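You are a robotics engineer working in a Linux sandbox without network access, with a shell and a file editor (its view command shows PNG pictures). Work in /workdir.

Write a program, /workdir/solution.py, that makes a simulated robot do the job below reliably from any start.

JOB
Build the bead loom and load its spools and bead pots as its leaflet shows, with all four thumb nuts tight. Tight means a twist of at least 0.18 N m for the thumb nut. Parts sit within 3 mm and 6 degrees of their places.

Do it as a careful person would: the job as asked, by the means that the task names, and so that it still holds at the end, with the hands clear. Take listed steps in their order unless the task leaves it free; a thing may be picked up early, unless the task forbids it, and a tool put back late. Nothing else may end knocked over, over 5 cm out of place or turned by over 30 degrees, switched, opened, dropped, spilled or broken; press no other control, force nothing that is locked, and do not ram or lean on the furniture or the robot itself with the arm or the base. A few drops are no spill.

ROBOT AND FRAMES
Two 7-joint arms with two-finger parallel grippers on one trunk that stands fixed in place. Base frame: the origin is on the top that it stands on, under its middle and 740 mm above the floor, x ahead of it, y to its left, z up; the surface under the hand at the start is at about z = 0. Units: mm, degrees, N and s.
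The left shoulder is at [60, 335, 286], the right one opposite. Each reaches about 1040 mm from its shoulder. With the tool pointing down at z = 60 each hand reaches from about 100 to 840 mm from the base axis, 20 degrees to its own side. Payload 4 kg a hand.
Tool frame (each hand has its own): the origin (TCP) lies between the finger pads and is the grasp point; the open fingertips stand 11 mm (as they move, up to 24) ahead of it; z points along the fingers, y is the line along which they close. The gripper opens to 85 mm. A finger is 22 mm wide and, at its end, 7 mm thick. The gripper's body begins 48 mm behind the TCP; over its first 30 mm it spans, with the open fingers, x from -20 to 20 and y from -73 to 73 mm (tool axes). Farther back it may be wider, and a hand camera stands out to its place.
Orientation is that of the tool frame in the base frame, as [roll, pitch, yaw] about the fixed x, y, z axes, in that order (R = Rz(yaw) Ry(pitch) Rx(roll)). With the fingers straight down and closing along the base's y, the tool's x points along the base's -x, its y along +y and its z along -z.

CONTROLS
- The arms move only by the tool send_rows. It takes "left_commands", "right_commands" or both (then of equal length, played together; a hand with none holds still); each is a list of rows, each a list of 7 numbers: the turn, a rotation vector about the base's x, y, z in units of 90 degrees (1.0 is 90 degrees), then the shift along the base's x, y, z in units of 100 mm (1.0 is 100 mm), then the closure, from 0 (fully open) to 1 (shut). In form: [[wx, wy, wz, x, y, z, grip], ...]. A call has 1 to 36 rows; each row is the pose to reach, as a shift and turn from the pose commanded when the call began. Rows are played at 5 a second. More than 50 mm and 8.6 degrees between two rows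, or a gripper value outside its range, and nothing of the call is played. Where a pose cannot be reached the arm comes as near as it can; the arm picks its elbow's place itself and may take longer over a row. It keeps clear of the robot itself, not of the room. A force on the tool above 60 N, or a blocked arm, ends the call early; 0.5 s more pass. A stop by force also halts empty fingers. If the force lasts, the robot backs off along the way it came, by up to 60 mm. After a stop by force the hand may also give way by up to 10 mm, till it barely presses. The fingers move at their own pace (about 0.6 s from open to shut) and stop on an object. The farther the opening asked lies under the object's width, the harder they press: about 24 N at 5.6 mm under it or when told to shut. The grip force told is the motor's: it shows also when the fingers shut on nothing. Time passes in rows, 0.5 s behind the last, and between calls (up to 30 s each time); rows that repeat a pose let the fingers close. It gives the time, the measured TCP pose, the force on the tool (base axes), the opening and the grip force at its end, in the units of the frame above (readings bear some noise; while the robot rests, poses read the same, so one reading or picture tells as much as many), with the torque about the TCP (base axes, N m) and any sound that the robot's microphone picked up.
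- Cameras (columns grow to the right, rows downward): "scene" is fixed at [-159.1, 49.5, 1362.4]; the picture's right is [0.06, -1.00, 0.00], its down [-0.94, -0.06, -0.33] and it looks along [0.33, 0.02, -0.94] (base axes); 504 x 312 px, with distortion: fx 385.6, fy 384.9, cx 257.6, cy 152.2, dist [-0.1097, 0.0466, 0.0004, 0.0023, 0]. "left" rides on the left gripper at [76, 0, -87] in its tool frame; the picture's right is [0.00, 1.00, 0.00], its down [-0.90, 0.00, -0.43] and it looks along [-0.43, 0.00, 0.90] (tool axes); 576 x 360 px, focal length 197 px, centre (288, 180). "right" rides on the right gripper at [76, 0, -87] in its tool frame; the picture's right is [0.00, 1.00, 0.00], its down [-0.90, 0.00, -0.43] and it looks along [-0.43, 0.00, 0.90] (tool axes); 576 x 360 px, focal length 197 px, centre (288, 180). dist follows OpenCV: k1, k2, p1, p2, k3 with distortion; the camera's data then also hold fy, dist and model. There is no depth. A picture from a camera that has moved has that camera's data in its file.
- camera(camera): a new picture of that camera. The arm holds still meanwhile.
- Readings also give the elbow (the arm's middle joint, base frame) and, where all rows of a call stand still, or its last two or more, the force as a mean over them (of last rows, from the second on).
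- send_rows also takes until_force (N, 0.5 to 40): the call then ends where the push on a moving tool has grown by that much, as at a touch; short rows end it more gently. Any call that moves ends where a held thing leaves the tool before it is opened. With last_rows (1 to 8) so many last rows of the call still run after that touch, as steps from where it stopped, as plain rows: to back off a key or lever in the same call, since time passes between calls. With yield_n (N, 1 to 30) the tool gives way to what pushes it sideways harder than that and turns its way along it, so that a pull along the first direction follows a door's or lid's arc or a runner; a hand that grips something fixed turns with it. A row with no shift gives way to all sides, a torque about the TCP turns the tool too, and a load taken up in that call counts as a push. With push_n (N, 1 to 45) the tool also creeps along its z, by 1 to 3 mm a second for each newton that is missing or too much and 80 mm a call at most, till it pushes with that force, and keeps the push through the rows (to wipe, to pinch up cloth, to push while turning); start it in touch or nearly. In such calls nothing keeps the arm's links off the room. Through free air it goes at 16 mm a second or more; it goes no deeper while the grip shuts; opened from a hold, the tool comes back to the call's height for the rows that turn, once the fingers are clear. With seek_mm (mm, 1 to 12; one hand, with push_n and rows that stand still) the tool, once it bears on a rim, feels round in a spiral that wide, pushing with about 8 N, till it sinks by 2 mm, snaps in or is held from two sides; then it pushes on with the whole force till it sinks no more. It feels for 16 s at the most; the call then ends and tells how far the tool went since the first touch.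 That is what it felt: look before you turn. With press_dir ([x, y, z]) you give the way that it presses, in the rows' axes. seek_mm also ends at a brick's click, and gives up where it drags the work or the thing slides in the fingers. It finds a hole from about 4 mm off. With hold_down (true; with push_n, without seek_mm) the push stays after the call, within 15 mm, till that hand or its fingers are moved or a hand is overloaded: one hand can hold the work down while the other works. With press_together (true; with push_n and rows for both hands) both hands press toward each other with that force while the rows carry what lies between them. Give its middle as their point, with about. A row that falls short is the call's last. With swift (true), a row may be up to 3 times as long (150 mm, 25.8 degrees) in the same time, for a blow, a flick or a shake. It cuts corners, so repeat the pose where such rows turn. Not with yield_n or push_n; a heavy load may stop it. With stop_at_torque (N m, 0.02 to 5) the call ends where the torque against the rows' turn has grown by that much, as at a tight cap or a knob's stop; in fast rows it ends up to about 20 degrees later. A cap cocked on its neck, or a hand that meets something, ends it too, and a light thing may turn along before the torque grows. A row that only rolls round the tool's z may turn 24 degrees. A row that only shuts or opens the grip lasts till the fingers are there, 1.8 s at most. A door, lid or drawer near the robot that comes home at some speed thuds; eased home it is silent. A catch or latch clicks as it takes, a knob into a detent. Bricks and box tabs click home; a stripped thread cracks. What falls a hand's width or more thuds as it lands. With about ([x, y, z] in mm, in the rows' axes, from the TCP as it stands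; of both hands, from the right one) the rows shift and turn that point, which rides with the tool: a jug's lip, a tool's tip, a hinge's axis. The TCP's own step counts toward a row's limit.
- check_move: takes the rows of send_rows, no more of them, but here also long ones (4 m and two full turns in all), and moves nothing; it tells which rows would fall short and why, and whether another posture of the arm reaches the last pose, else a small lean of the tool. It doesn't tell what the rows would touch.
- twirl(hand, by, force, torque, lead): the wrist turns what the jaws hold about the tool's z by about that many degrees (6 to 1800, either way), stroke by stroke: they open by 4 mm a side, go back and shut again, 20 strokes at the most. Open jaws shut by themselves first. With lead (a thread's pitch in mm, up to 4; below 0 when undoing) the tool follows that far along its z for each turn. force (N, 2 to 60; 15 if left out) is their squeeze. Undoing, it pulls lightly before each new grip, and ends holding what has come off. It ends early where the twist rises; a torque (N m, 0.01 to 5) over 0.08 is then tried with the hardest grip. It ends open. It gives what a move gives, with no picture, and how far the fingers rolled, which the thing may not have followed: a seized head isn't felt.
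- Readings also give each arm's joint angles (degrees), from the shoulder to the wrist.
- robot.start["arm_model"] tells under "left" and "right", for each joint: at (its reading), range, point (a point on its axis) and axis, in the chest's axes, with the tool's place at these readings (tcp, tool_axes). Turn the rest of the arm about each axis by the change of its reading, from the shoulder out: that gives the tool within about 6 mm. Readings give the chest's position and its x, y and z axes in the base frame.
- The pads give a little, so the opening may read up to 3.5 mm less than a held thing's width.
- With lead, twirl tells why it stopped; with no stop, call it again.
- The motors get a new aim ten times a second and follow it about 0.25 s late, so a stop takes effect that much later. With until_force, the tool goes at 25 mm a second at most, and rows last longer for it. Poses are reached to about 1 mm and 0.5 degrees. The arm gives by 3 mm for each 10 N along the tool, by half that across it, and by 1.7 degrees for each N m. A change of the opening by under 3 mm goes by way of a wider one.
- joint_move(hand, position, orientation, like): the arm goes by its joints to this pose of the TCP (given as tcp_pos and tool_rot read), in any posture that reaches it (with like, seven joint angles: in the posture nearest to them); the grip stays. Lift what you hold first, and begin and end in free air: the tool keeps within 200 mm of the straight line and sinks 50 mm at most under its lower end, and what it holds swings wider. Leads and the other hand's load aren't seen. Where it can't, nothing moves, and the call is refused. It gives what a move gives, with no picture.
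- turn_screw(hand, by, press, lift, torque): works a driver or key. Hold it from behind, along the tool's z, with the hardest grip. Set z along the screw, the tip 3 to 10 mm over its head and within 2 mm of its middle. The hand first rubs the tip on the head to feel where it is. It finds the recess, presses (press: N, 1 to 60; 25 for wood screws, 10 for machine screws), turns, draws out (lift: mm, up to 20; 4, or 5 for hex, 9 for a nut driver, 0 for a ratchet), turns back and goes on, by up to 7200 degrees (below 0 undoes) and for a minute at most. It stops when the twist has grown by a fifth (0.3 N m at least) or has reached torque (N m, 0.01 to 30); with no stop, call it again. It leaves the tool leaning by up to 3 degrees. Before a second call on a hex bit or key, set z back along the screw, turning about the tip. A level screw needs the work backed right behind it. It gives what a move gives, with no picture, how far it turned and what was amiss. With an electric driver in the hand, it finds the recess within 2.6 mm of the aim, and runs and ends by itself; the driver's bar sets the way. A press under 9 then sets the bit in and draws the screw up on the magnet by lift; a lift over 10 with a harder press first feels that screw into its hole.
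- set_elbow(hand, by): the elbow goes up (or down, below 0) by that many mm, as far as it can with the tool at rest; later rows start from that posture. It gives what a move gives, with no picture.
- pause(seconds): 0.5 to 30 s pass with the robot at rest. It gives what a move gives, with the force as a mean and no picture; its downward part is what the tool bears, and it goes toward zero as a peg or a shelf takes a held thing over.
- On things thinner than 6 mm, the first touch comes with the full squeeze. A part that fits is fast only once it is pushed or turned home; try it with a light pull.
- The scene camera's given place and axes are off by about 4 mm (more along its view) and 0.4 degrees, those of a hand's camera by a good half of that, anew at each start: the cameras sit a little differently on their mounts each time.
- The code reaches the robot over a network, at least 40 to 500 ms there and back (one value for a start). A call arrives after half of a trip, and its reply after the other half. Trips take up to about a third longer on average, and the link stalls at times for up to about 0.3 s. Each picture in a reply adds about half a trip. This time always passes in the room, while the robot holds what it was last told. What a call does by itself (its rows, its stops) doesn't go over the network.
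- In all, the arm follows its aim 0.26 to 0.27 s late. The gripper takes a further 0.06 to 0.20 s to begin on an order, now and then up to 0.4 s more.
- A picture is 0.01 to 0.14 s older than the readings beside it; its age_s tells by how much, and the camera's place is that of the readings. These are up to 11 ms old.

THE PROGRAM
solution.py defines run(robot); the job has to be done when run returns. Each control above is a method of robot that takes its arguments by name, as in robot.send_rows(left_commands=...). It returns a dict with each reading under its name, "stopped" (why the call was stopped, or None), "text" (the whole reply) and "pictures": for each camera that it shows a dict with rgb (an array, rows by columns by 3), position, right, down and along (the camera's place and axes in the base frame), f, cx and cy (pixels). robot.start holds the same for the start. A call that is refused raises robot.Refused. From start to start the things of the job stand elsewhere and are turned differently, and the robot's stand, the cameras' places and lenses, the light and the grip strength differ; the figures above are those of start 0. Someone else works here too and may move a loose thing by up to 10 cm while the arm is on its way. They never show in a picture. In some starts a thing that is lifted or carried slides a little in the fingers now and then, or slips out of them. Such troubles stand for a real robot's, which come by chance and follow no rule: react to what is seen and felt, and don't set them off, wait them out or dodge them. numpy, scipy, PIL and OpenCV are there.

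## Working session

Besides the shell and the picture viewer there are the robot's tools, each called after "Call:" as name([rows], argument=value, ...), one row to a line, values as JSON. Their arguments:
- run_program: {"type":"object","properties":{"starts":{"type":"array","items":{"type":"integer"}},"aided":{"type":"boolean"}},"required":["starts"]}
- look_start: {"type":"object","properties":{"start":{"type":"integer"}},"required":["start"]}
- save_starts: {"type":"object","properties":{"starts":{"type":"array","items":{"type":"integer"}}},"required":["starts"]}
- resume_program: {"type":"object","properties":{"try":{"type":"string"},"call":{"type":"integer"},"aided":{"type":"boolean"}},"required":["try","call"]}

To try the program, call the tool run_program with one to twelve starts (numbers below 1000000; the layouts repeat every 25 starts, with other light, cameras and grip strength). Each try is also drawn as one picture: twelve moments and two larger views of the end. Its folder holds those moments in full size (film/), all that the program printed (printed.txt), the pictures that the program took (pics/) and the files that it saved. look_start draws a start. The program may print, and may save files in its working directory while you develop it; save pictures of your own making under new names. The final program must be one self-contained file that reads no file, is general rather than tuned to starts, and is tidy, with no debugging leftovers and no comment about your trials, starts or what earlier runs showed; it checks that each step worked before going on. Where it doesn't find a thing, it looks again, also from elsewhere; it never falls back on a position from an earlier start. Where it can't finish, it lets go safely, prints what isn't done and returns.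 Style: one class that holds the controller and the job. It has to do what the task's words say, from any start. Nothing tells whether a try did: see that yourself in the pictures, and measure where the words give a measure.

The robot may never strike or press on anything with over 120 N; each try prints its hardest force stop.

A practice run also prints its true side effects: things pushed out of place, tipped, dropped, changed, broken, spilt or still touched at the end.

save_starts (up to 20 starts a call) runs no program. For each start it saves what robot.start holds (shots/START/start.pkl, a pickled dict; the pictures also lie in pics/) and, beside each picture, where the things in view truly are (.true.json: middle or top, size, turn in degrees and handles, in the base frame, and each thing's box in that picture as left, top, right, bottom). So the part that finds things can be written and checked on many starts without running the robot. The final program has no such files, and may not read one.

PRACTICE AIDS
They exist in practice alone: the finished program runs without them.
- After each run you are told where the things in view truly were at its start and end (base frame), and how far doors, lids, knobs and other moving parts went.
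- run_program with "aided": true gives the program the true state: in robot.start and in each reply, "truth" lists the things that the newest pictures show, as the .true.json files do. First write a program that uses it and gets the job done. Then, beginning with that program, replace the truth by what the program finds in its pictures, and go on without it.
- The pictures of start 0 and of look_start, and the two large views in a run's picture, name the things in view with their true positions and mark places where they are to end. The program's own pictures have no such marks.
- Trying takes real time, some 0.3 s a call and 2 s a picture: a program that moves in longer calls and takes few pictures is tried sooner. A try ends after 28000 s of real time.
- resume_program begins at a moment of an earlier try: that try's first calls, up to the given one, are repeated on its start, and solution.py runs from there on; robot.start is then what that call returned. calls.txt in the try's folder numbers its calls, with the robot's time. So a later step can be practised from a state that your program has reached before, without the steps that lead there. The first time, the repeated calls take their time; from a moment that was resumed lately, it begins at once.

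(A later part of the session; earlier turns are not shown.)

Call:
run_program(starts=[1])

```text
start 1: the program ran to its end; ended at 534 s after 170 calls; force stops 0; side effects: none; picture: runs/005_start1/film.png
truly, at the start (base frame, mm): loom base middle [359.0, 205.0, 47.0], turned -90.0 degrees; loom cheek middle [212.0, 472.0, 26.0], turned 0.0 degrees; loom cheek middle [73.0, 149.0, 26.0], turned -2.0 degrees; loom cheek middle [186.0, -46.0, 26.0], turned -76.0 degrees; loom cheek middle [263.0, -13.0, 26.0], turned 27.0 degrees; warp roller middle [332.0, 385.0, 12.0], turned -84.0 degrees; comb bar middle [361.0, 468.0, 10.0], turned 38.0 degrees; spool pin middle [264.0, 307.0, 31.0], turned 76.0 degrees; warp roller middle [451.0, -69.0, 12.0], turned -33.0 degrees; comb bar middle [109.0, 23.0, 10.0], turned -25.0 degrees; spool pin middle [473.0, 121.0, 31.0], turned 56.0 degrees; blue thread spool middle [468.0, 24.0, 18.0], turned 75.0 degrees; yellow thread spool middle [467.0, 164.0, 18.0], turned -171.0 degrees; red bead pot middle [356.0, -53.0, 16.0], turned -178.0 degrees; white bead pot middle [473.0, 462.0, 16.0], turned -42.0 degrees; teal bead pot middle [485.0, 223.0, 16.0], turned 9.0 degrees
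truly, at the end (base frame, mm): loom base middle [359.0, 205.0, 47.0], turned -90.0 degrees; loom cheek middle [212.0, 472.0, 26.0], turned 0.0 degrees; loom cheek middle [73.0, 149.0, 26.0], turned -2.0 degrees; loom cheek middle [186.0, -46.0, 26.0], turned -76.0 degrees; loom cheek middle [263.0, -13.0, 26.0], turned 27.0 degrees; warp roller middle [332.0, 385.0, 12.0], turned -84.0 degrees; comb bar middle [361.0, 468.0, 10.0], turned 38.0 degrees; spool pin middle [264.0, 307.0, 31.0], turned 76.0 degrees; warp roller middle [451.0, -69.0, 12.0], turned -33.0 degrees; comb bar middle [109.0, 23.0, 10.0], turned -25.0 degrees; spool pin middle [473.0, 121.0, 31.0], turned 56.0 degrees; blue thread spool middle [468.0, 24.0, 18.0], turned 75.0 degrees; yellow thread spool middle [467.0, 164.0, 18.0], turned -171.0 degrees; white bead pot middle [473.0, 462.0, 16.0], turned -42.0 degrees; teal bead pot middle [485.0, 223.0, 16.0], turned 9.0 degrees; thumb nut middle [124.0, 245.0, 8.0], turned -51.0 degrees
[356.  -19.5  97.6] [  46.2   31.8    0.   106.9   -0.    41.2 -136.2] [48.1, 31.6, 2.8, 107.3, -2.2, 40.9, -134.1] [355.9, -20.3, 97.3] 394.9 None
right [322.5 -53.   97.6] [ 46.3  27.4   0.  115.9  -0.   36.7 -46.3] [46.1, 27.4, -0.3, 116.0, 0.1, 36.6, -46.5] [322.1, -53.5, 97.6] 402.0 None
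right [356.  -86.5  97.6] [ 39.2  27.6   0.  115.6  -0.   36.8  50.8] [37.8, 27.7, -2.0, 115.6, 1.7, 36.7, 49.0] [356.3, -85.9, 97.3] 409.5 None
right [484.5 -69.   87.6] [ 31.4  39.5   0.   93.3  -0.   47.2 148.6] [32.0, 39.5, 0.6, 93.3, -0.2, 47.3, 148.5] [484.2, -68.7, 87.6] 417.1 None
right [451.  -35.5  87.6] [  36.8   38.6    0.    95.2   -0.    46.2 -126.8] [38.2, 38.5, 2.3, 95.4, -2.1, 46.0, -124.8] [451.0, -35.8, 87.2] 433.6 None
right [417.5 -69.   87.6] [ 36.   34.1   0.  104.8  -0.   41.1 -36. ] [35.2, 34.2, -1.2, 104.6, 1.0, 41.2, -36.8] [417.6, -68.6, 87.7] 440.8 None
right [ 451.  -102.5   87.6] [ 30.   35.    0.  102.8  -0.   42.1  60. ] [29.7, 35.0, -0.6, 103.0, 0.7, 41.8, 59.1] [451.0, -102.6, 87.4] 448.3 None
right [252.5 205.   87.6] [ 70.1  47.    0.   76.9  -0.   56.  109.9] [69.0, 47.2, -2.3, 76.7, 2.2, 56.2, 108.0] [252.2, 205.1, 87.2] 453.4 None
right [219.  238.5  87.6] [  74.2   49.6    0.    71.3   -0.    59.1 -164.2] [75.0, 49.6, 1.3, 71.4, -0.9, 59.0, -163.4] [218.8, 238.7, 87.2] 469.6 None
right [185.5 205.   87.6] [ 76.7  44.9   0.   81.6  -0.   53.5 -76.7] [76.0, 44.9, -1.2, 81.5, 1.0, 53.6, -77.2] [185.4, 205.2, 87.7] 476.6 None
right [219.  171.5  87.6] [72.3 42.3  0.  87.1 -0.  50.5 17.7] [71.2, 42.3, -1.9, 87.3, 1.8, 50.3, 16.1] [219.2, 171.2, 87.8] 484.0 None
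right [372.5 205.  169. ] [ 59.6  48.8   0.   56.7  -0.   74.4 120.4] [58.8, 48.9, -1.6, 56.7, 1.0, 74.4, 119.9] [372.5, 205.0, 169.1] 491.8 None
right [365.8 193.3 169. ] [59.6 46.8  0.  60.9 -0.  72.3 60.4] [58.9, 46.9, -1.3, 60.7, 0.8, 72.4, 60.3] [366.0, 193.7, 168.8] 497.5 None
right [352.2 193.3 169. ] [60.7 45.8  0.  62.9 -0.  71.3 -0.7] [60.5, 45.8, -0.2, 62.9, 0.0, 71.3, -0.6] [352.3, 193.1, 168.8] 503.2 None
right [345.5 205.  169. ] [ 61.8  46.8   0.   60.8  -0.   72.4 -61.8] [61.9, 46.8, 0.3, 61.0, -0.3, 72.2, -61.6] [345.2, 204.8, 168.7] 508.9 None
right [352.2 216.7 169. ] [  61.7   48.9    0.    56.6   -0.    74.5 -121.8] [62.3, 48.8, 1.3, 56.8, -0.9, 74.4, -121.2] [352.3, 216.1, 168.2] 514.6 None
right [365.8 216.7 169. ] [ 60.7  49.9   0.   54.5  -0.   75.6 179.3] [56.3, 50.5, -10.9, 54.4, 8.7, 75.7, 174.6] [365.4, 216.7, 168.9] 532.1 None
203.16713213920593
```

```bash
cd /workdir; cat runs/005_start1/printed.txt | cut -c1-200
```

```text
right [ 400 -300  330] [  4.8   4.6   0.   97.4  -0.   77.9 175.2] [7.8, 4.5, 3.3, 97.6, -0.3, 77.9, 175.5] [399.8, -299.6, 330.1] 2.9 None
clock: 2.9
left_tcp_pos: [487.9, 393.6, 369.6]
left_tool_rot: [-180.0, 0.0, 180.0]
left_wrist_force: [0.3, 0.5, -0.7]
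left_wrist_torque: [0.0, 0.01, 0.0]
left_finger_gap: 85.3
left_grasp_force: 0.1
left_joint angles: [15.0, 17.5, 34.1, 76.5, -9.7, 88.9, -162.0]
left_elbow: [186.2, 304.1, 686.5]
right_tcp_pos: [399.8, -299.6, 330.1]
right_tool_rot: [179.9, 0.0, -180.0]
right_wrist_force: [-0.6, 0.5, -0.2]
right_wrist_torque: [-0.01, -0.01, 0.01]
right_finger_gap: 85.5
right_grasp_force: 0.0
right_joint angles: [7.8, 4.5, 3.3, 97.6, -0.3, 77.9, 175.5]
right_elbow: [94.5, -333.8, 705.9]
chest position: [0.0, 0.0, 285.8]
chest axes: [[1.0, 0.0, 0.0], [0.0, 1.0, 0.0], [0.0, 0.0, 1.0]]
left [372.5 205.  169. ] [ 21.6  14.7   0.  118.3   0.   47.  158.4] [22.0, 14.7, 0.3, 118.4, 0.1, 46.9, 157.9] [372.2, 205.1, 168.9] 20.0 None
left [365.8 193.3 169. ] [  23.9   14.5    0.   118.6    0.    46.9 -143.9] [26.0, 14.6, 2.4, 118.6, -0.6, 46.9, -143.1] [366.0, 193.4, 168.4] 37.8 None
left [352.2 193.3 169. ] [ 24.8  13.1   0.  120.6   0.   46.3 -84.8] [23.7, 13.2, -1.4, 120.5, 0.5, 46.4, -85.6] [352.5, 193.3, 168.8] 43.4 None
left [345.5 205.  169. ] [ 23.4  11.8   0.  122.4   0.   45.8 -23.4] [22.2, 11.9, -1.6, 122.3, 0.8, 45.8, -24.5] [345.7, 205.0, 168.9] 49.1 None
left [352.2 216.7 169. ] [ 20.9  12.    0.  122.1   0.   45.9  39.1] [19.7, 12.1, -1.5, 122.0, 0.5, 45.9, 38.4] [352.3, 216.6, 168.8] 54.9 None
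left [365.8 216.7 169. ] [ 20.1  13.5   0.  120.    0.   46.5  99.9] [18.2, 13.5, -2.3, 120.2, 0.8, 46.2, 99.1] [365.5, 216.9, 168.5] 60.7 None
left [381.2 130.  135.1] [ 31.7  22.8   0.  114.    0.   43.2 148.3] [29.3, 23.1, -3.4, 113.6, 2.1, 43.6, 145.9] [381.6, 129.9, 135.0] 65.7 None
left [359.  107.8 135.1] [  36.4   22.2    0.   115.     0.    42.8 -126.4] [37.9, 22.1, 1.7, 115.3, -0.7, 42.4, -125.5] [358.8, 107.6, 134.7] 82.0 None
left [336.8 130.  135.1] [ 35.6  19.    0.  120.5   0.   40.5 -35.6] [35.0, 19.1, -0.8, 120.3, 0.4, 40.6, -36.3] [337.1, 129.7, 135.2] 89.2 None
left [359.  152.2 135.1] [ 30.5  19.7   0.  119.3   0.   41.   59.5] [30.2, 19.7, -0.4, 119.5, 0.3, 40.8, 59.2] [358.9, 152.2, 134.9] 96.7 None
left [359.  302.2 135.1] [  5.   14.8   0.  127.3   0.   37.9  85. ] [6.6, 14.6, 1.9, 127.6, -0.9, 37.7, 85.9] [358.8, 302.2, 135.2] 100.6 None
left [336.8 280.  135.1] [  9.9  12.7   0.  130.4   0.   36.8  -9.9] [12.2, 12.7, 2.6, 130.5, -1.0, 36.9, -8.9] [336.7, 279.7, 135.0] 108.1 None
left [359.  257.8 135.1] [  13.3   15.5    0.   126.2    0.    38.3 -103.3] [14.3, 15.4, 1.1, 126.3, -0.3, 38.1, -103.1] [359.3, 258.0, 135.0] 115.4 None
left [381.2 280.  135.1] [  8.6  17.4   0.  123.2   0.   39.4 171.4] [4.9, 17.5, -4.5, 123.2, 2.0, 39.4, 169.1] [380.7, 279.8, 135.0] 131.7 None
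left [504.  121.  107.2] [ 25.   36.9   0.   93.9   0.   49.2 154.9] [24.5, 37.0, -0.9, 93.8, 0.7, 49.2, 154.2] [503.8, 120.5, 107.0] 135.7 None
left [483.6  91.9 107.2] [  29.2   36.4    0.    94.9    0.    48.7 -139.2] [30.8, 36.3, 2.4, 95.2, -1.8, 48.4, -137.4] [483.5, 91.8, 107.0] 153.0 None
left [442.  121.  107.2] [ 28.5  31.4   0.  105.2   0.   43.4 -28.5] [28.3, 31.4, -0.4, 105.2, 0.5, 43.4, -28.9] [442.1, 121.1, 107.4] 161.2 None
left [467.6 151.5 107.2] [ 23.4  32.3   0.  103.3   0.   44.4  56.5] [22.4, 32.3, -1.8, 103.4, 1.7, 44.1, 54.6] [467.3, 151.4, 106.8] 168.1 None
left [498.  190.  107.2] [ 17.6  33.8   0.  100.3   0.   45.9 162.4] [15.1, 33.9, -3.4, 100.3, 2.5, 45.8, 160.3] [497.8, 190.7, 106.8] 176.1 None
left [477.6 160.9 107.2] [  21.9   32.9    0.   102.2    0.    45.  -131.9] [23.3, 32.7, 2.0, 102.4, -1.3, 44.7, -130.4] [477.3, 160.8, 107.5] 193.6 None
left [436.  190.  107.2] [ 20.2  28.1   0.  111.7   0.   40.2 -20.2] [19.5, 28.1, -1.2, 111.7, 1.0, 40.1, -21.2] [435.7, 189.5, 107.2] 201.8 None
left [461.6 220.5 107.2] [ 15.   29.6   0.  108.8   0.   41.6  64.9] [13.6, 29.6, -2.1, 109.0, 1.6, 41.2, 63.4] [461.8, 220.2, 107.1] 208.7 None
left [392.  468.   97.2] [ -22.8   25.5    0.   119.9    0.    34.6 -157.2] [-21.3, 25.4, 2.3, 120.0, -2.0, 34.6, -155.0] [391.6, 468.3, 97.3] 222.4 None
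left [371.6 438.9  97.2] [-19.5  22.9   0.  125.2   0.   31.9 -90.5] [-19.2, 22.9, 0.5, 125.2, -0.5, 31.9, -90.0] [371.7, 439.1, 97.1] 228.4 None
left [330.  468.   97.2] [-27.4  20.5   0.  129.8   0.   29.7  27.3] [-27.7, 20.6, -0.4, 129.8, 0.2, 29.6, 27.1] [330.3, 468.2, 96.9] 236.9 None
left [355.6 498.5  97.2] [-29.9  23.8   0.  123.3   0.   32.9 109.9] [-28.6, 23.4, 0.7, 124.2, 0.6, 32.0, 108.8] [354.1, 496.0, 97.1] 243.8 None
left [354.2 385.  131.1] [ -10.8   15.2    0.   127.8    0.    36.9 -169.2] [-7.7, 15.1, 3.9, 127.9, -1.7, 37.0, -167.0] [354.2, 384.9, 131.3] 260.4 None
left [339.6 364.1 131.1] [  -7.2   13.4    0.   130.7    0.    35.9 -102.8] [-7.9, 13.4, -0.9, 130.8, 0.3, 35.8, -103.2] [339.6, 363.9, 130.6] 266.4 None
left [309.8 385.  131.1] [-12.8  10.6   0.  134.8   0.   34.6  12.7] [-15.2, 10.6, -3.0, 134.7, 1.3, 34.8, 10.9] [310.0, 385.2, 131.6] 274.8 None
left [328.1 406.9 131.1] [-16.3  13.1   0.  131.1   0.   35.8  96.3] [-19.1, 13.1, -3.4, 131.3, 1.4, 35.6, 94.5] [327.4, 406.6, 130.9] 281.6 None
clock: 282.9
left_tcp_pos: [327.5, 406.6, 131.0]
left_tool_rot: [-179.9, 0.1, -79.9]
left_wrist_force: [0.6, -0.8, 0.3]
left_mean force: [0.08, 0.02, 0.21]
left_wrist_torque: [-0.02, 0.0, 0.04]
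left_finger_gap: 85.3
left_grasp_force: 0.0
left_joint angles: [-19.1, 13.1, -3.4, 131.3, 1.4, 35.6, 94.5]
left_elbow: [151.2, 365.4, 693.9]
right_tcp_pos: [399.8, -299.7, 330.0]
right_tool_rot: [-180.0, 0.0, -180.0]
right_wrist_force: [-0.8, -0.2, -0.1]
right_mean force: [0.01, 0.02, 0.12]
right_wrist_torque: [-0.01, 0.01, -0.01]
right_finger_gap: 85.5
right_grasp_force: 0.1
right_joint angles: [7.7, 4.5, 3.2, 97.6, -0.3, 77.9, 175.5]
right_elbow: [94.5, -333.8, 705.9]
chest position: [0.0, 0.0, 285.8]
chest axes: [[1.0, 0.0, 0.0], [0.0, 1.0, 0.0], [0.0, 0.0, 1.0]]
left [400 400 330] [ -11.9    5.4    0.    96.6    0.    78.  -168.1] [-7.7, 5.1, 4.6, 96.9, -0.4, 77.8, -167.5] [399.7, 400.2, 329.8] 297.5 None
right [296.5 -13.  107.6] [ 53.1  27.5   0.  112.7  -0.   39.7 126.9] [53.2, 27.5, 0.1, 112.8, 0.0, 39.7, 126.9] [296.4, -13.2, 107.6] 300.9 None
right [263.   20.5 107.6] [  59.7   28.5    0.   110.9   -0.    40.6 -149.7] [60.9, 28.4, 1.5, 111.1, -0.7, 40.4, -149.0] [263.2, 20.0, 107.1] 317.4 None
right [229.5 -13.  107.6] [ 61.7  24.2   0.  119.3  -0.   36.5 -61.7] [61.5, 24.2, -0.3, 119.4, 0.2, 36.4, -61.9] [229.3, -13.3, 107.4] 324.4 None
right [263.  -46.5 107.6] [ 54.2  23.2   0.  121.2  -0.   35.6  35.8] [52.1, 23.3, -2.7, 121.2, 1.9, 35.4, 33.9] [263.2, -45.9, 107.4] 331.9 None
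right [219.5 -46.  107.6] [ 60.4  21.    0.  125.2  -0.   33.7 119.6] [61.1, 21.0, 0.9, 125.4, -0.6, 33.4, 120.4] [219.7, -46.0, 107.2] 338.9 None
right [186.  -12.5 107.6] [  68.1   22.5    0.   122.4   -0.    35.  -158.1] [70.4, 22.4, 2.9, 122.6, -2.0, 35.0, -156.0] [185.9, -12.2, 107.6] 355.5 None
right [152.5 -46.  107.6] [ 71.7  18.5   0.  129.8  -0.   31.6 -71.7] [70.0, 18.6, -2.0, 129.7, 1.1, 31.7, -73.0] [152.7, -46.2, 107.6] 362.4 None
right [186.  -79.5 107.6] [ 63.   16.8   0.  132.9  -0.   30.3  27. ] [60.3, 16.9, -3.3, 132.9, 1.9, 30.1, 24.8] [186.0, -79.4, 107.5] 370.0 None
right [389.5 -53.   97.6] [ 39.9  31.9   0.  106.7  -0.   41.4 140.1] [39.6, 32.0, -0.8, 106.5, 1.1, 41.7, 138.8] [389.2, -53.1, 97.5] 378.4 None
right [356.  -19.5  97.6] [  46.2   31.8    0.   106.9   -0.    41.2 -136.2] [48.1, 31.6, 2.8, 107.3, -2.2, 40.9, -134.1] [355.9, -20.3, 97.3] 394.9 None
right [322.5 -53.   97.6] [ 46.3  27.4   0.  115.9  -0.   36.7 -46.3] [46.1, 27.4, -0.3, 116.0, 0.1, 36.6, -46.5] [322.1, -53.5, 97.6] 402.0 None
right [356.  -86.5  97.6] [ 39.2  27.6   0.  115.6  -0.   36.8  50.8] [37.8, 27.7, -2.0, 115.6, 1.7, 36.7, 49.0] [356.3, -85.9, 97.3] 409.5 None
right [484.5 -69.   87.6] [ 31.4  39.5   0.   93.3  -0.   47.2 148.6] [32.0, 39.5, 0.6, 93.3, -0.2, 47.3, 148.5] [484.2, -68.7, 87.6] 417.1 None
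right [451.  -35.5  87.6] [  36.8   38.6    0.    95.2   -0.    46.2 -126.8] [38.2, 38.5, 2.3, 95.4, -2.1, 46.0, -124.8] [451.0, -35.8, 87.2] 433.6 None
right [417.5 -69.   87.6] [ 36.   34.1   0.  104.8  -0.   41.1 -36. ] [35.2, 34.2, -1.2, 104.6, 1.0, 41.2, -36.8] [417.6, -68.6, 87.7] 440.8 None
right [ 451.  -102.5   87.6] [ 30.   35.    0.  102.8  -0.   42.1  60. ] [29.7, 35.0, -0.6, 103.0, 0.7, 41.8, 59.1] [451.0, -102.6, 87.4] 448.3 None
right [252.5 205.   87.6] [ 70.1  47.    0.   76.9  -0.   56.  109.9] [69.0, 47.2, -2.3, 76.7, 2.2, 56.2, 108.0] [252.2, 205.1, 87.2] 453.4 None
right [219.  238.5  87.6] [  74.2   49.6    0.    71.3   -0.    59.1 -164.2] [75.0, 49.6, 1.3, 71.4, -0.9, 59.0, -163.4] [218.8, 238.7, 87.2] 469.6 None
right [185.5 205.   87.6] [ 76.7  44.9   0.   81.6  -0.   53.5 -76.7] [76.0, 44.9, -1.2, 81.5, 1.0, 53.6, -77.2] [185.4, 205.2, 87.7] 476.6 None
right [219.  171.5  87.6] [72.3 42.3  0.  87.1 -0.  50.5 17.7] [71.2, 42.3, -1.9, 87.3, 1.8, 50.3, 16.1] [219.2, 171.2, 87.8] 484.0 None
right [372.5 205.  169. ] [ 59.6  48.8   0.   56.7  -0.   74.4 120.4] [58.8, 48.9, -1.6, 56.7, 1.0, 74.4, 119.9] [372.5, 205.0, 169.1] 491.8 None
right [365.8 193.3 169. ] [59.6 46.8  0.  60.9 -0.  72.3 60.4] [58.9, 46.9, -1.3, 60.7, 0.8, 72.4, 60.3] [366.0, 193.7, 168.8] 497.5 None
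right [352.2 193.3 169. ] [60.7 45.8  0.  62.9 -0.  71.3 -0.7] [60.5, 45.8, -0.2, 62.9, 0.0, 71.3, -0.6] [352.3, 193.1, 168.8] 503.2 None
right [345.5 205.  169. ] [ 61.8  46.8   0.   60.8  -0.   72.4 -61.8] [61.9, 46.8, 0.3, 61.0, -0.3, 72.2, -61.6] [345.2, 204.8, 168.7] 508.9 None
right [352.2 216.7 169. ] [  61.7   48.9    0.    56.6   -0.    74.5 -121.8] [62.3, 48.8, 1.3, 56.8, -0.9, 74.4, -121.2] [352.3, 216.1, 168.2] 514.6 None
right [365.8 216.7 169. ] [ 60.7  49.9   0.   54.5  -0.   75.6 179.3] [56.3, 50.5, -10.9, 54.4, 8.7, 75.7, 174.6] [365.4, 216.7, 168.9] 532.1 None
203.16713213920593
```

```bash
cd /workdir; cat > dev/sheet.py <<'EOF'
import pickle,cv2,numpy as np,sys
def sheet(ims,out,cols=3):
    h=max(i.shape[0] for i in ims); w=max(i.shape[1] for i in ims)
    ims=[cv2.copyMakeBorder(i,0,h-i.shape[0],0,w-i.shape[1],cv2.BORDER_CONSTANT) for i in ims]
    while len(ims)%cols: ims.append(np.zeros_like(ims[0]))
    cv2.imwrite(out,np.vstack([np.hstack(ims[i:i+cols]) for i in range(0,len(ims),cols)]))
EOF
python3 -c "
import sys; sys.path.insert(0,'dev')
from sheet import *
from scipy.spatial.transform import Rotation as Rot
np.set_printoptions(precision=2,suppress=True,linewidth=160)
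L=pickle.load(open('runs/005_start1/log.pkl','rb'))
def crop(i,c=(288,150),w=100,h=75,s=3):
    im=L[i]['pic']['rgb'][c[1]-h:c[1]+h,c[0]-w:c[0]+w][::-1,::-1,::-1]
    im=cv2.resize(im,None,fx=s,fy=s,interpolation=cv2.INTER_CUBIC); cv2.putText(im,str(i),(5,20),0,0.7,(255,255,255),2); return im
sheet([crop(i,w=75,h=60) for i in range(14,30)],'v/a.png',4)
sheet([crop(i,w=75,h=60) for i in range(30,46)],'v/b.png',4)
sheet([crop(i,(288,130),w=190,h=130,s=2) for i in range(0,6)],'v/c.png',2)
for e in L[::3]:
    h=e['cam'];p=e['pic'];st=e['last']; R=Rot.from_euler('xyz',st[h+'_tool_rot'],degrees=True).as_matrix()
    print(h,st[h+'_tcp_pos'],R.T@(p['position']-st[h+'_tcp_pos']),(R.T@p['along']).round(4).tolist(),(R.T@p['right']).round(4).tolist())
"
```

```text
left [372.2, 205.1, 168.9] [ 75.15  -0.6  -86.63] [-0.4289, -0.0006, 0.9034] [0.0004, 1.0, 0.0008]
left [345.6, 205.0, 168.9] [ 76.55   0.86 -87.07] [-0.4321, 0.0001, 0.9019] [0.0005, 1.0, 0.0001]
left [381.6, 130.0, 135.2] [ 75.26  -1.   -87.07] [-0.4291, 0.0008, 0.9033] [-0.0001, 1.0, -0.001]
left [358.9, 152.2, 134.9] [ 76.3   -0.65 -87.2 ] [-0.4303, 0.0011, 0.9027] [0.0013, 1.0, -0.0005]
left [359.2, 258.0, 135.0] [ 74.85   0.5  -87.07] [-0.4308, -0.0008, 0.9026] [0.0012, 1.0, 0.0015]
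left [483.5, 91.8, 107.0] [ 74.74   0.57 -87.23] [-0.4296, -0.0006, 0.9031] [0.0008, 1.0, 0.0011]
left [497.8, 190.5, 106.9] [ 75.    -0.65 -87.3 ] [-0.4295, -0.0002, 0.9031] [0.0006, 1.0, 0.0007]
left [461.8, 220.2, 107.1] [ 76.62  -0.6  -87.  ] [-0.4296, 0.0006, 0.903] [0.0006, 1.0, -0.0004]
left [330.3, 468.1, 96.9] [ 76.2    0.63 -87.2 ] [-0.4307, 0.0008, 0.9025] [0.0008, 1.0, -0.0005]
left [339.6, 363.9, 130.6] [ 74.53   0.02 -87.3 ] [-0.4306, -0.0001, 0.9026] [0.0009, 1.0001, 0.0005]
right [296.8, -12.9, 107.4] [ 75.5   0.3 -86.7] [-0.4293, 0.0004, 0.9032] [0.0009, 1.0, -0.0001]
right [263.2, -45.8, 107.4] [ 75.75  -0.35 -86.77] [-0.43, -0.0005, 0.9028] [0.0014, 1.0, 0.0011]
right [152.6, -46.1, 107.6] [ 75.35  -0.26 -86.83] [-0.4306, 0.0011, 0.9026] [0.0014, 1.0, -0.0006]
right [355.9, -20.3, 97.3] [ 75.55  -0.08 -86.73] [-0.4308, 0.0006, 0.9025] [0.0012, 1.0, -0.0]
right [484.3, -68.8, 87.7] [ 75.75  -0.04 -86.93] [-0.4296, -0.0004, 0.903] [0.0003, 1.0, 0.0006]
right [451.0, -102.5, 87.5] [ 75.9   -0.29 -86.7 ] [-0.4304, 0.0, 0.9027] [0.0016, 1.0, 0.0008]
right [185.4, 205.2, 87.6] [ 75.65   0.03 -86.83] [-0.4304, 0.0005, 0.9027] [0.0011, 1.0, -0.0]
right [366.0, 193.7, 168.8] [ 75.86  -0.01 -86.84] [-0.4305, -0.0002, 0.9025] [0.0009, 1.0, 0.0006]
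right [352.3, 216.2, 168.5] [ 75.47   0.08 -86.77] [-0.4313, 0.0006, 0.9022] [0.0007, 1.0, -0.0002]
```

View /workdir/v/a.png

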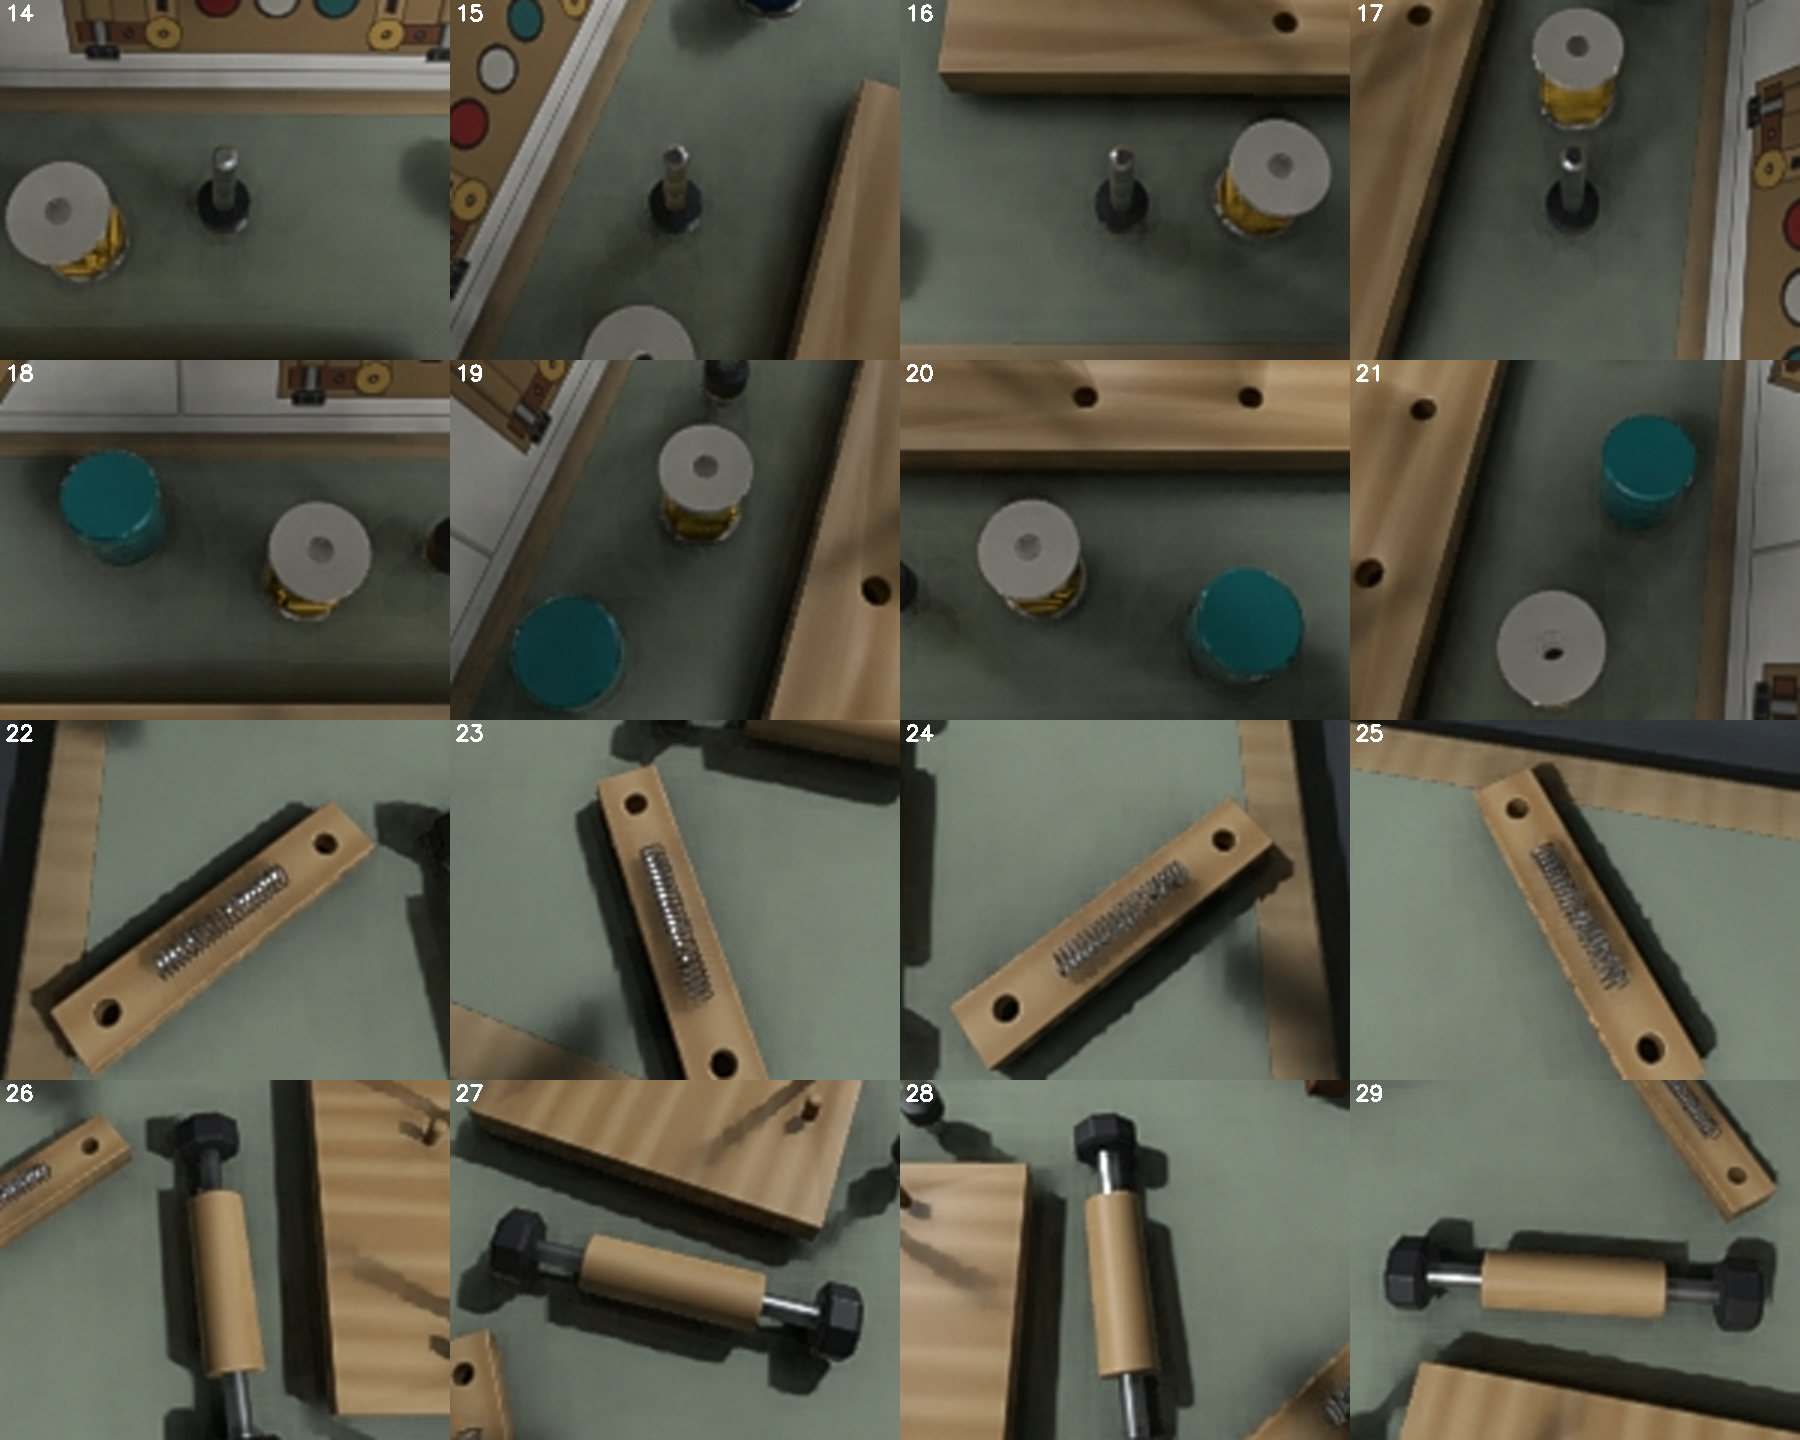

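View /workdir/v/b.png

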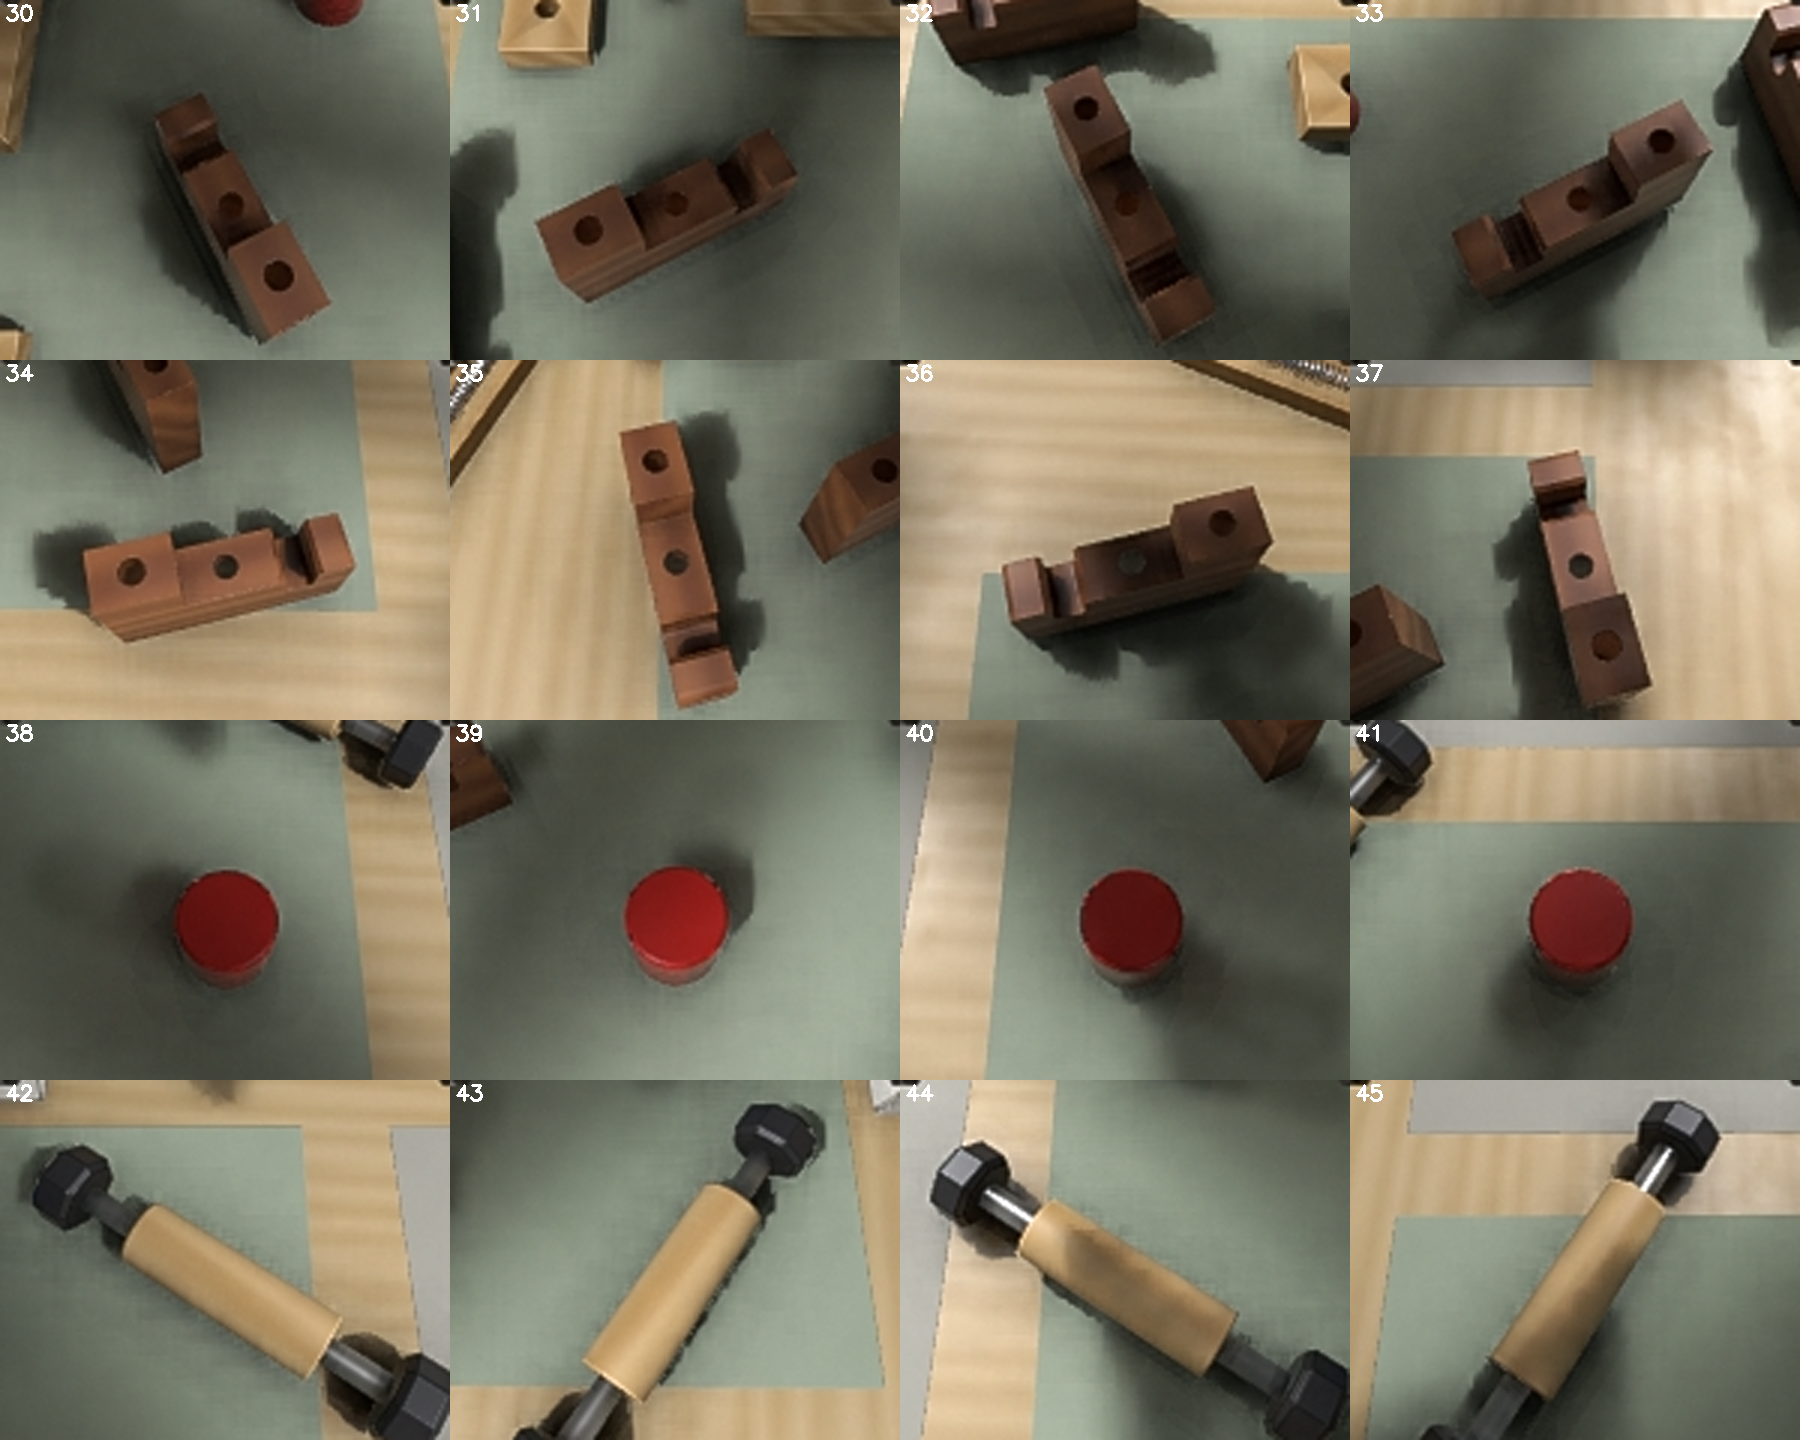

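View /workdir/v/c.png

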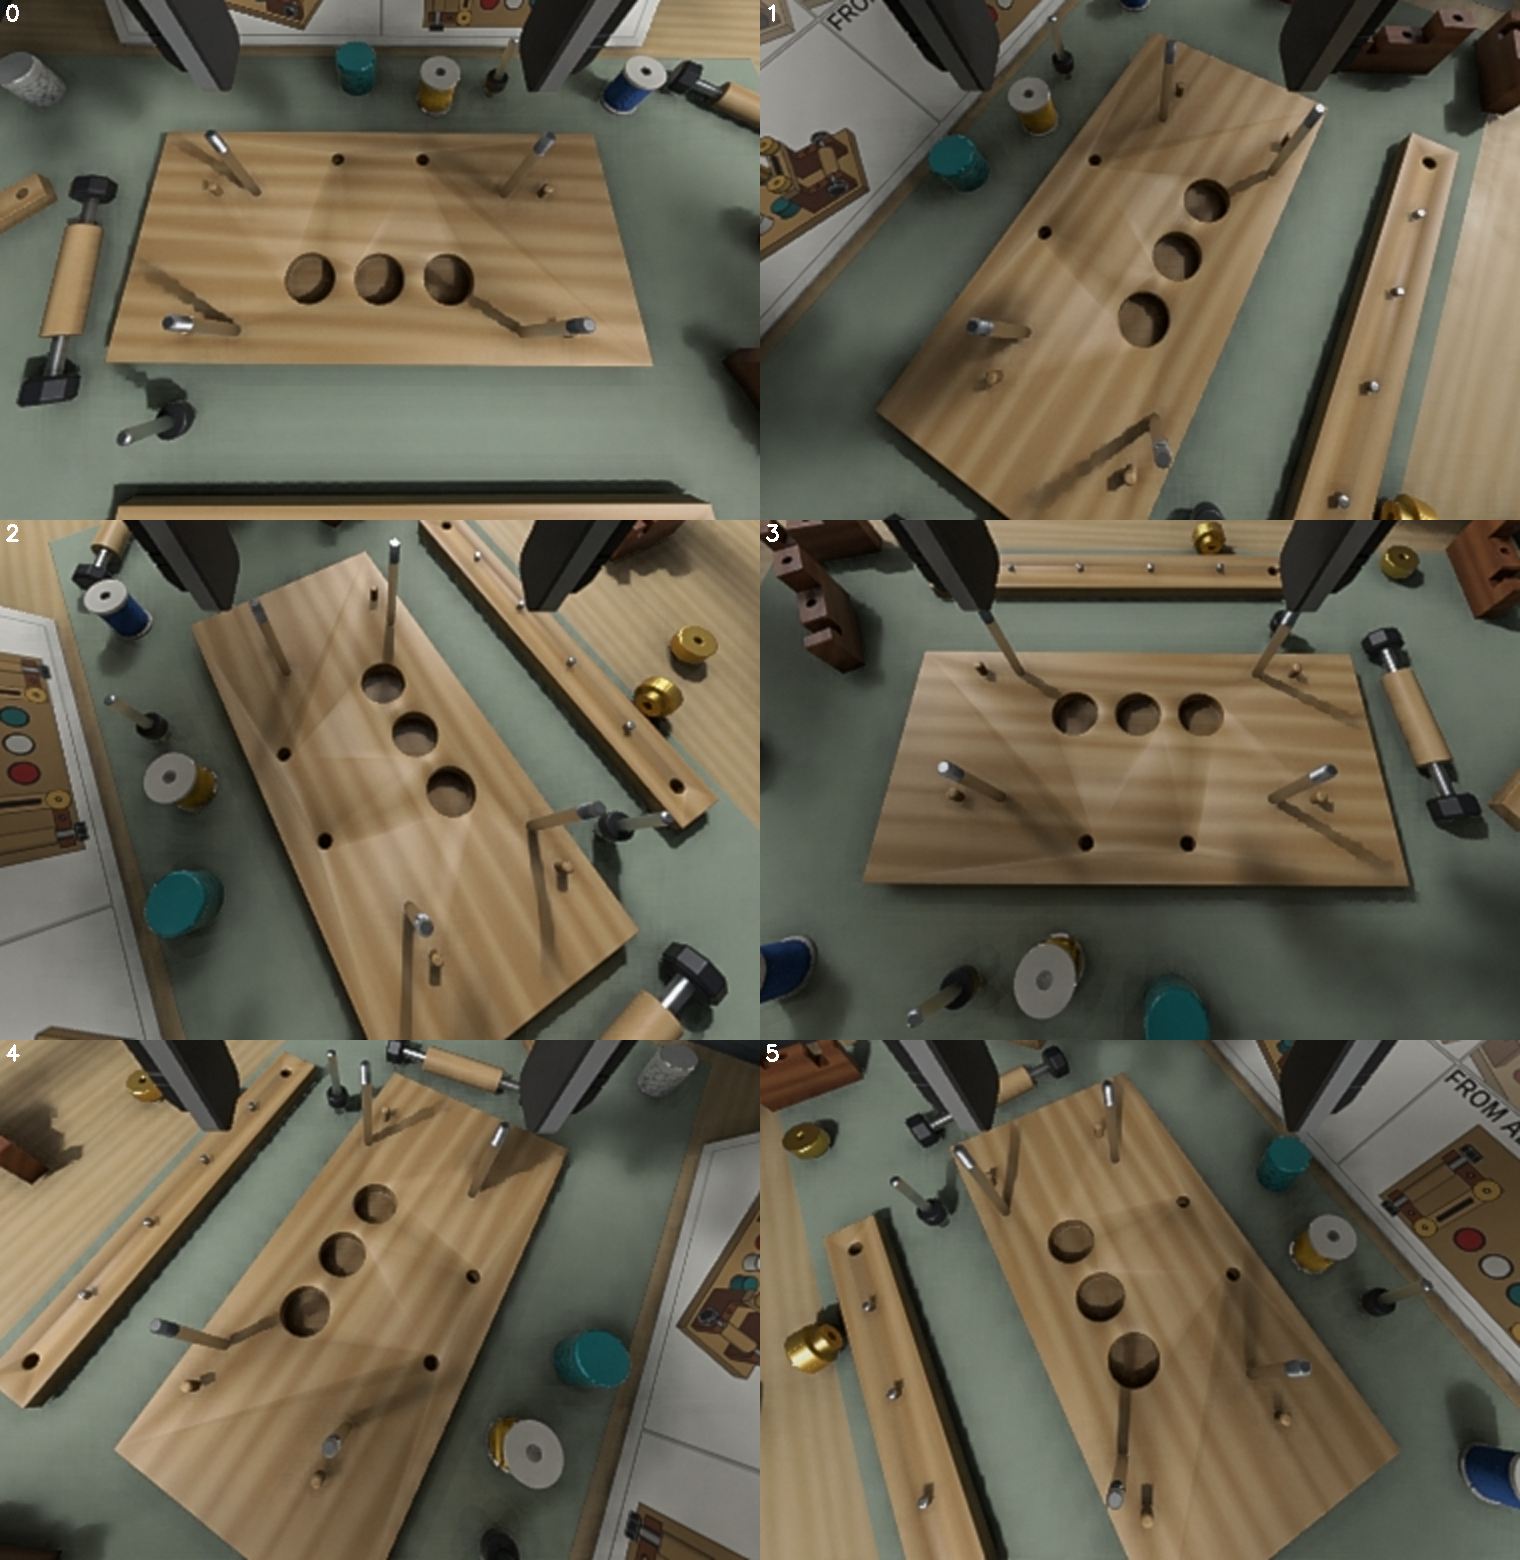

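```bash
cd /workdir; cat > dev/rect.py <<'EOF'
import pickle,cv2,numpy as np
from sheet import sheet
def proj(p,P):
    d=P-p['position']; z=d@p['along']
    return (p['f']*(d@p['right'])/z+p['cx']), (p['f']*(d@p['down'])/z+p['cy'])
def rect(p,o,a,b,ra,rb,S=4,grid=10,gain=1.0):
    aa,bb=np.meshgrid(np.arange(ra[0],ra[1],1/S),np.arange(rb[1],rb[0],-1/S))
    P=np.array(o,float)+aa[...,None]*np.array(a)+bb[...,None]*np.array(b)
    u,v=proj(p,P)
    im=cv2.remap(np.ascontiguousarray(p['rgb'][...,::-1]),u.astype('f4'),v.astype('f4'),cv2.INTER_CUBIC)
    im=np.clip(im*gain,0,255).astype('u1')
    if grid:
        for x in range(-500,500,grid):
            if ra[0]<=x<ra[1]: cv2.putText(im,str(x),(int((x-ra[0])*S)-8,12),0,0.35,(0,255,255))
            if rb[0]<=x<rb[1]: cv2.putText(im,str(x),(0,int((rb[1]-x)*S)+4),0,0.35,(0,255,255))
            for y in range(-500,500,grid):
                if ra[0]<=x<ra[1] and rb[0]<y<=rb[1]: cv2.circle(im,(int((x-ra[0])*S),int((rb[1]-y)*S)),1,(255,255,0),-1)
    return im
EOF
python3 -c "
import sys; sys.path.insert(0,'dev')
from rect import *
L=pickle.load(open('runs/005_start1/log.pkl','rb'))
sheet([rect(L[i]['pic'],[359,205,14],[0,-1,0],[1,0,0],(-160,160),(-80,80),5) for i in (0,3)],'v/a.png',1)
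L=pickle.load(open('runs/004_start0/log.pkl','rb'))
c=np.array([201,318,0]); d=np.array([np.cos(np.radians(4)),np.sin(np.radians(4)),0]); n=np.array([d[1],-d[0],0])
sheet([rect(L[i]['pic'],c+8*n,d,[0,0,1],(-50,50),(-10,70),8,gain=1.5) for i in (14,)],'v/b.png',1)
"
```

```text
(no output)
```

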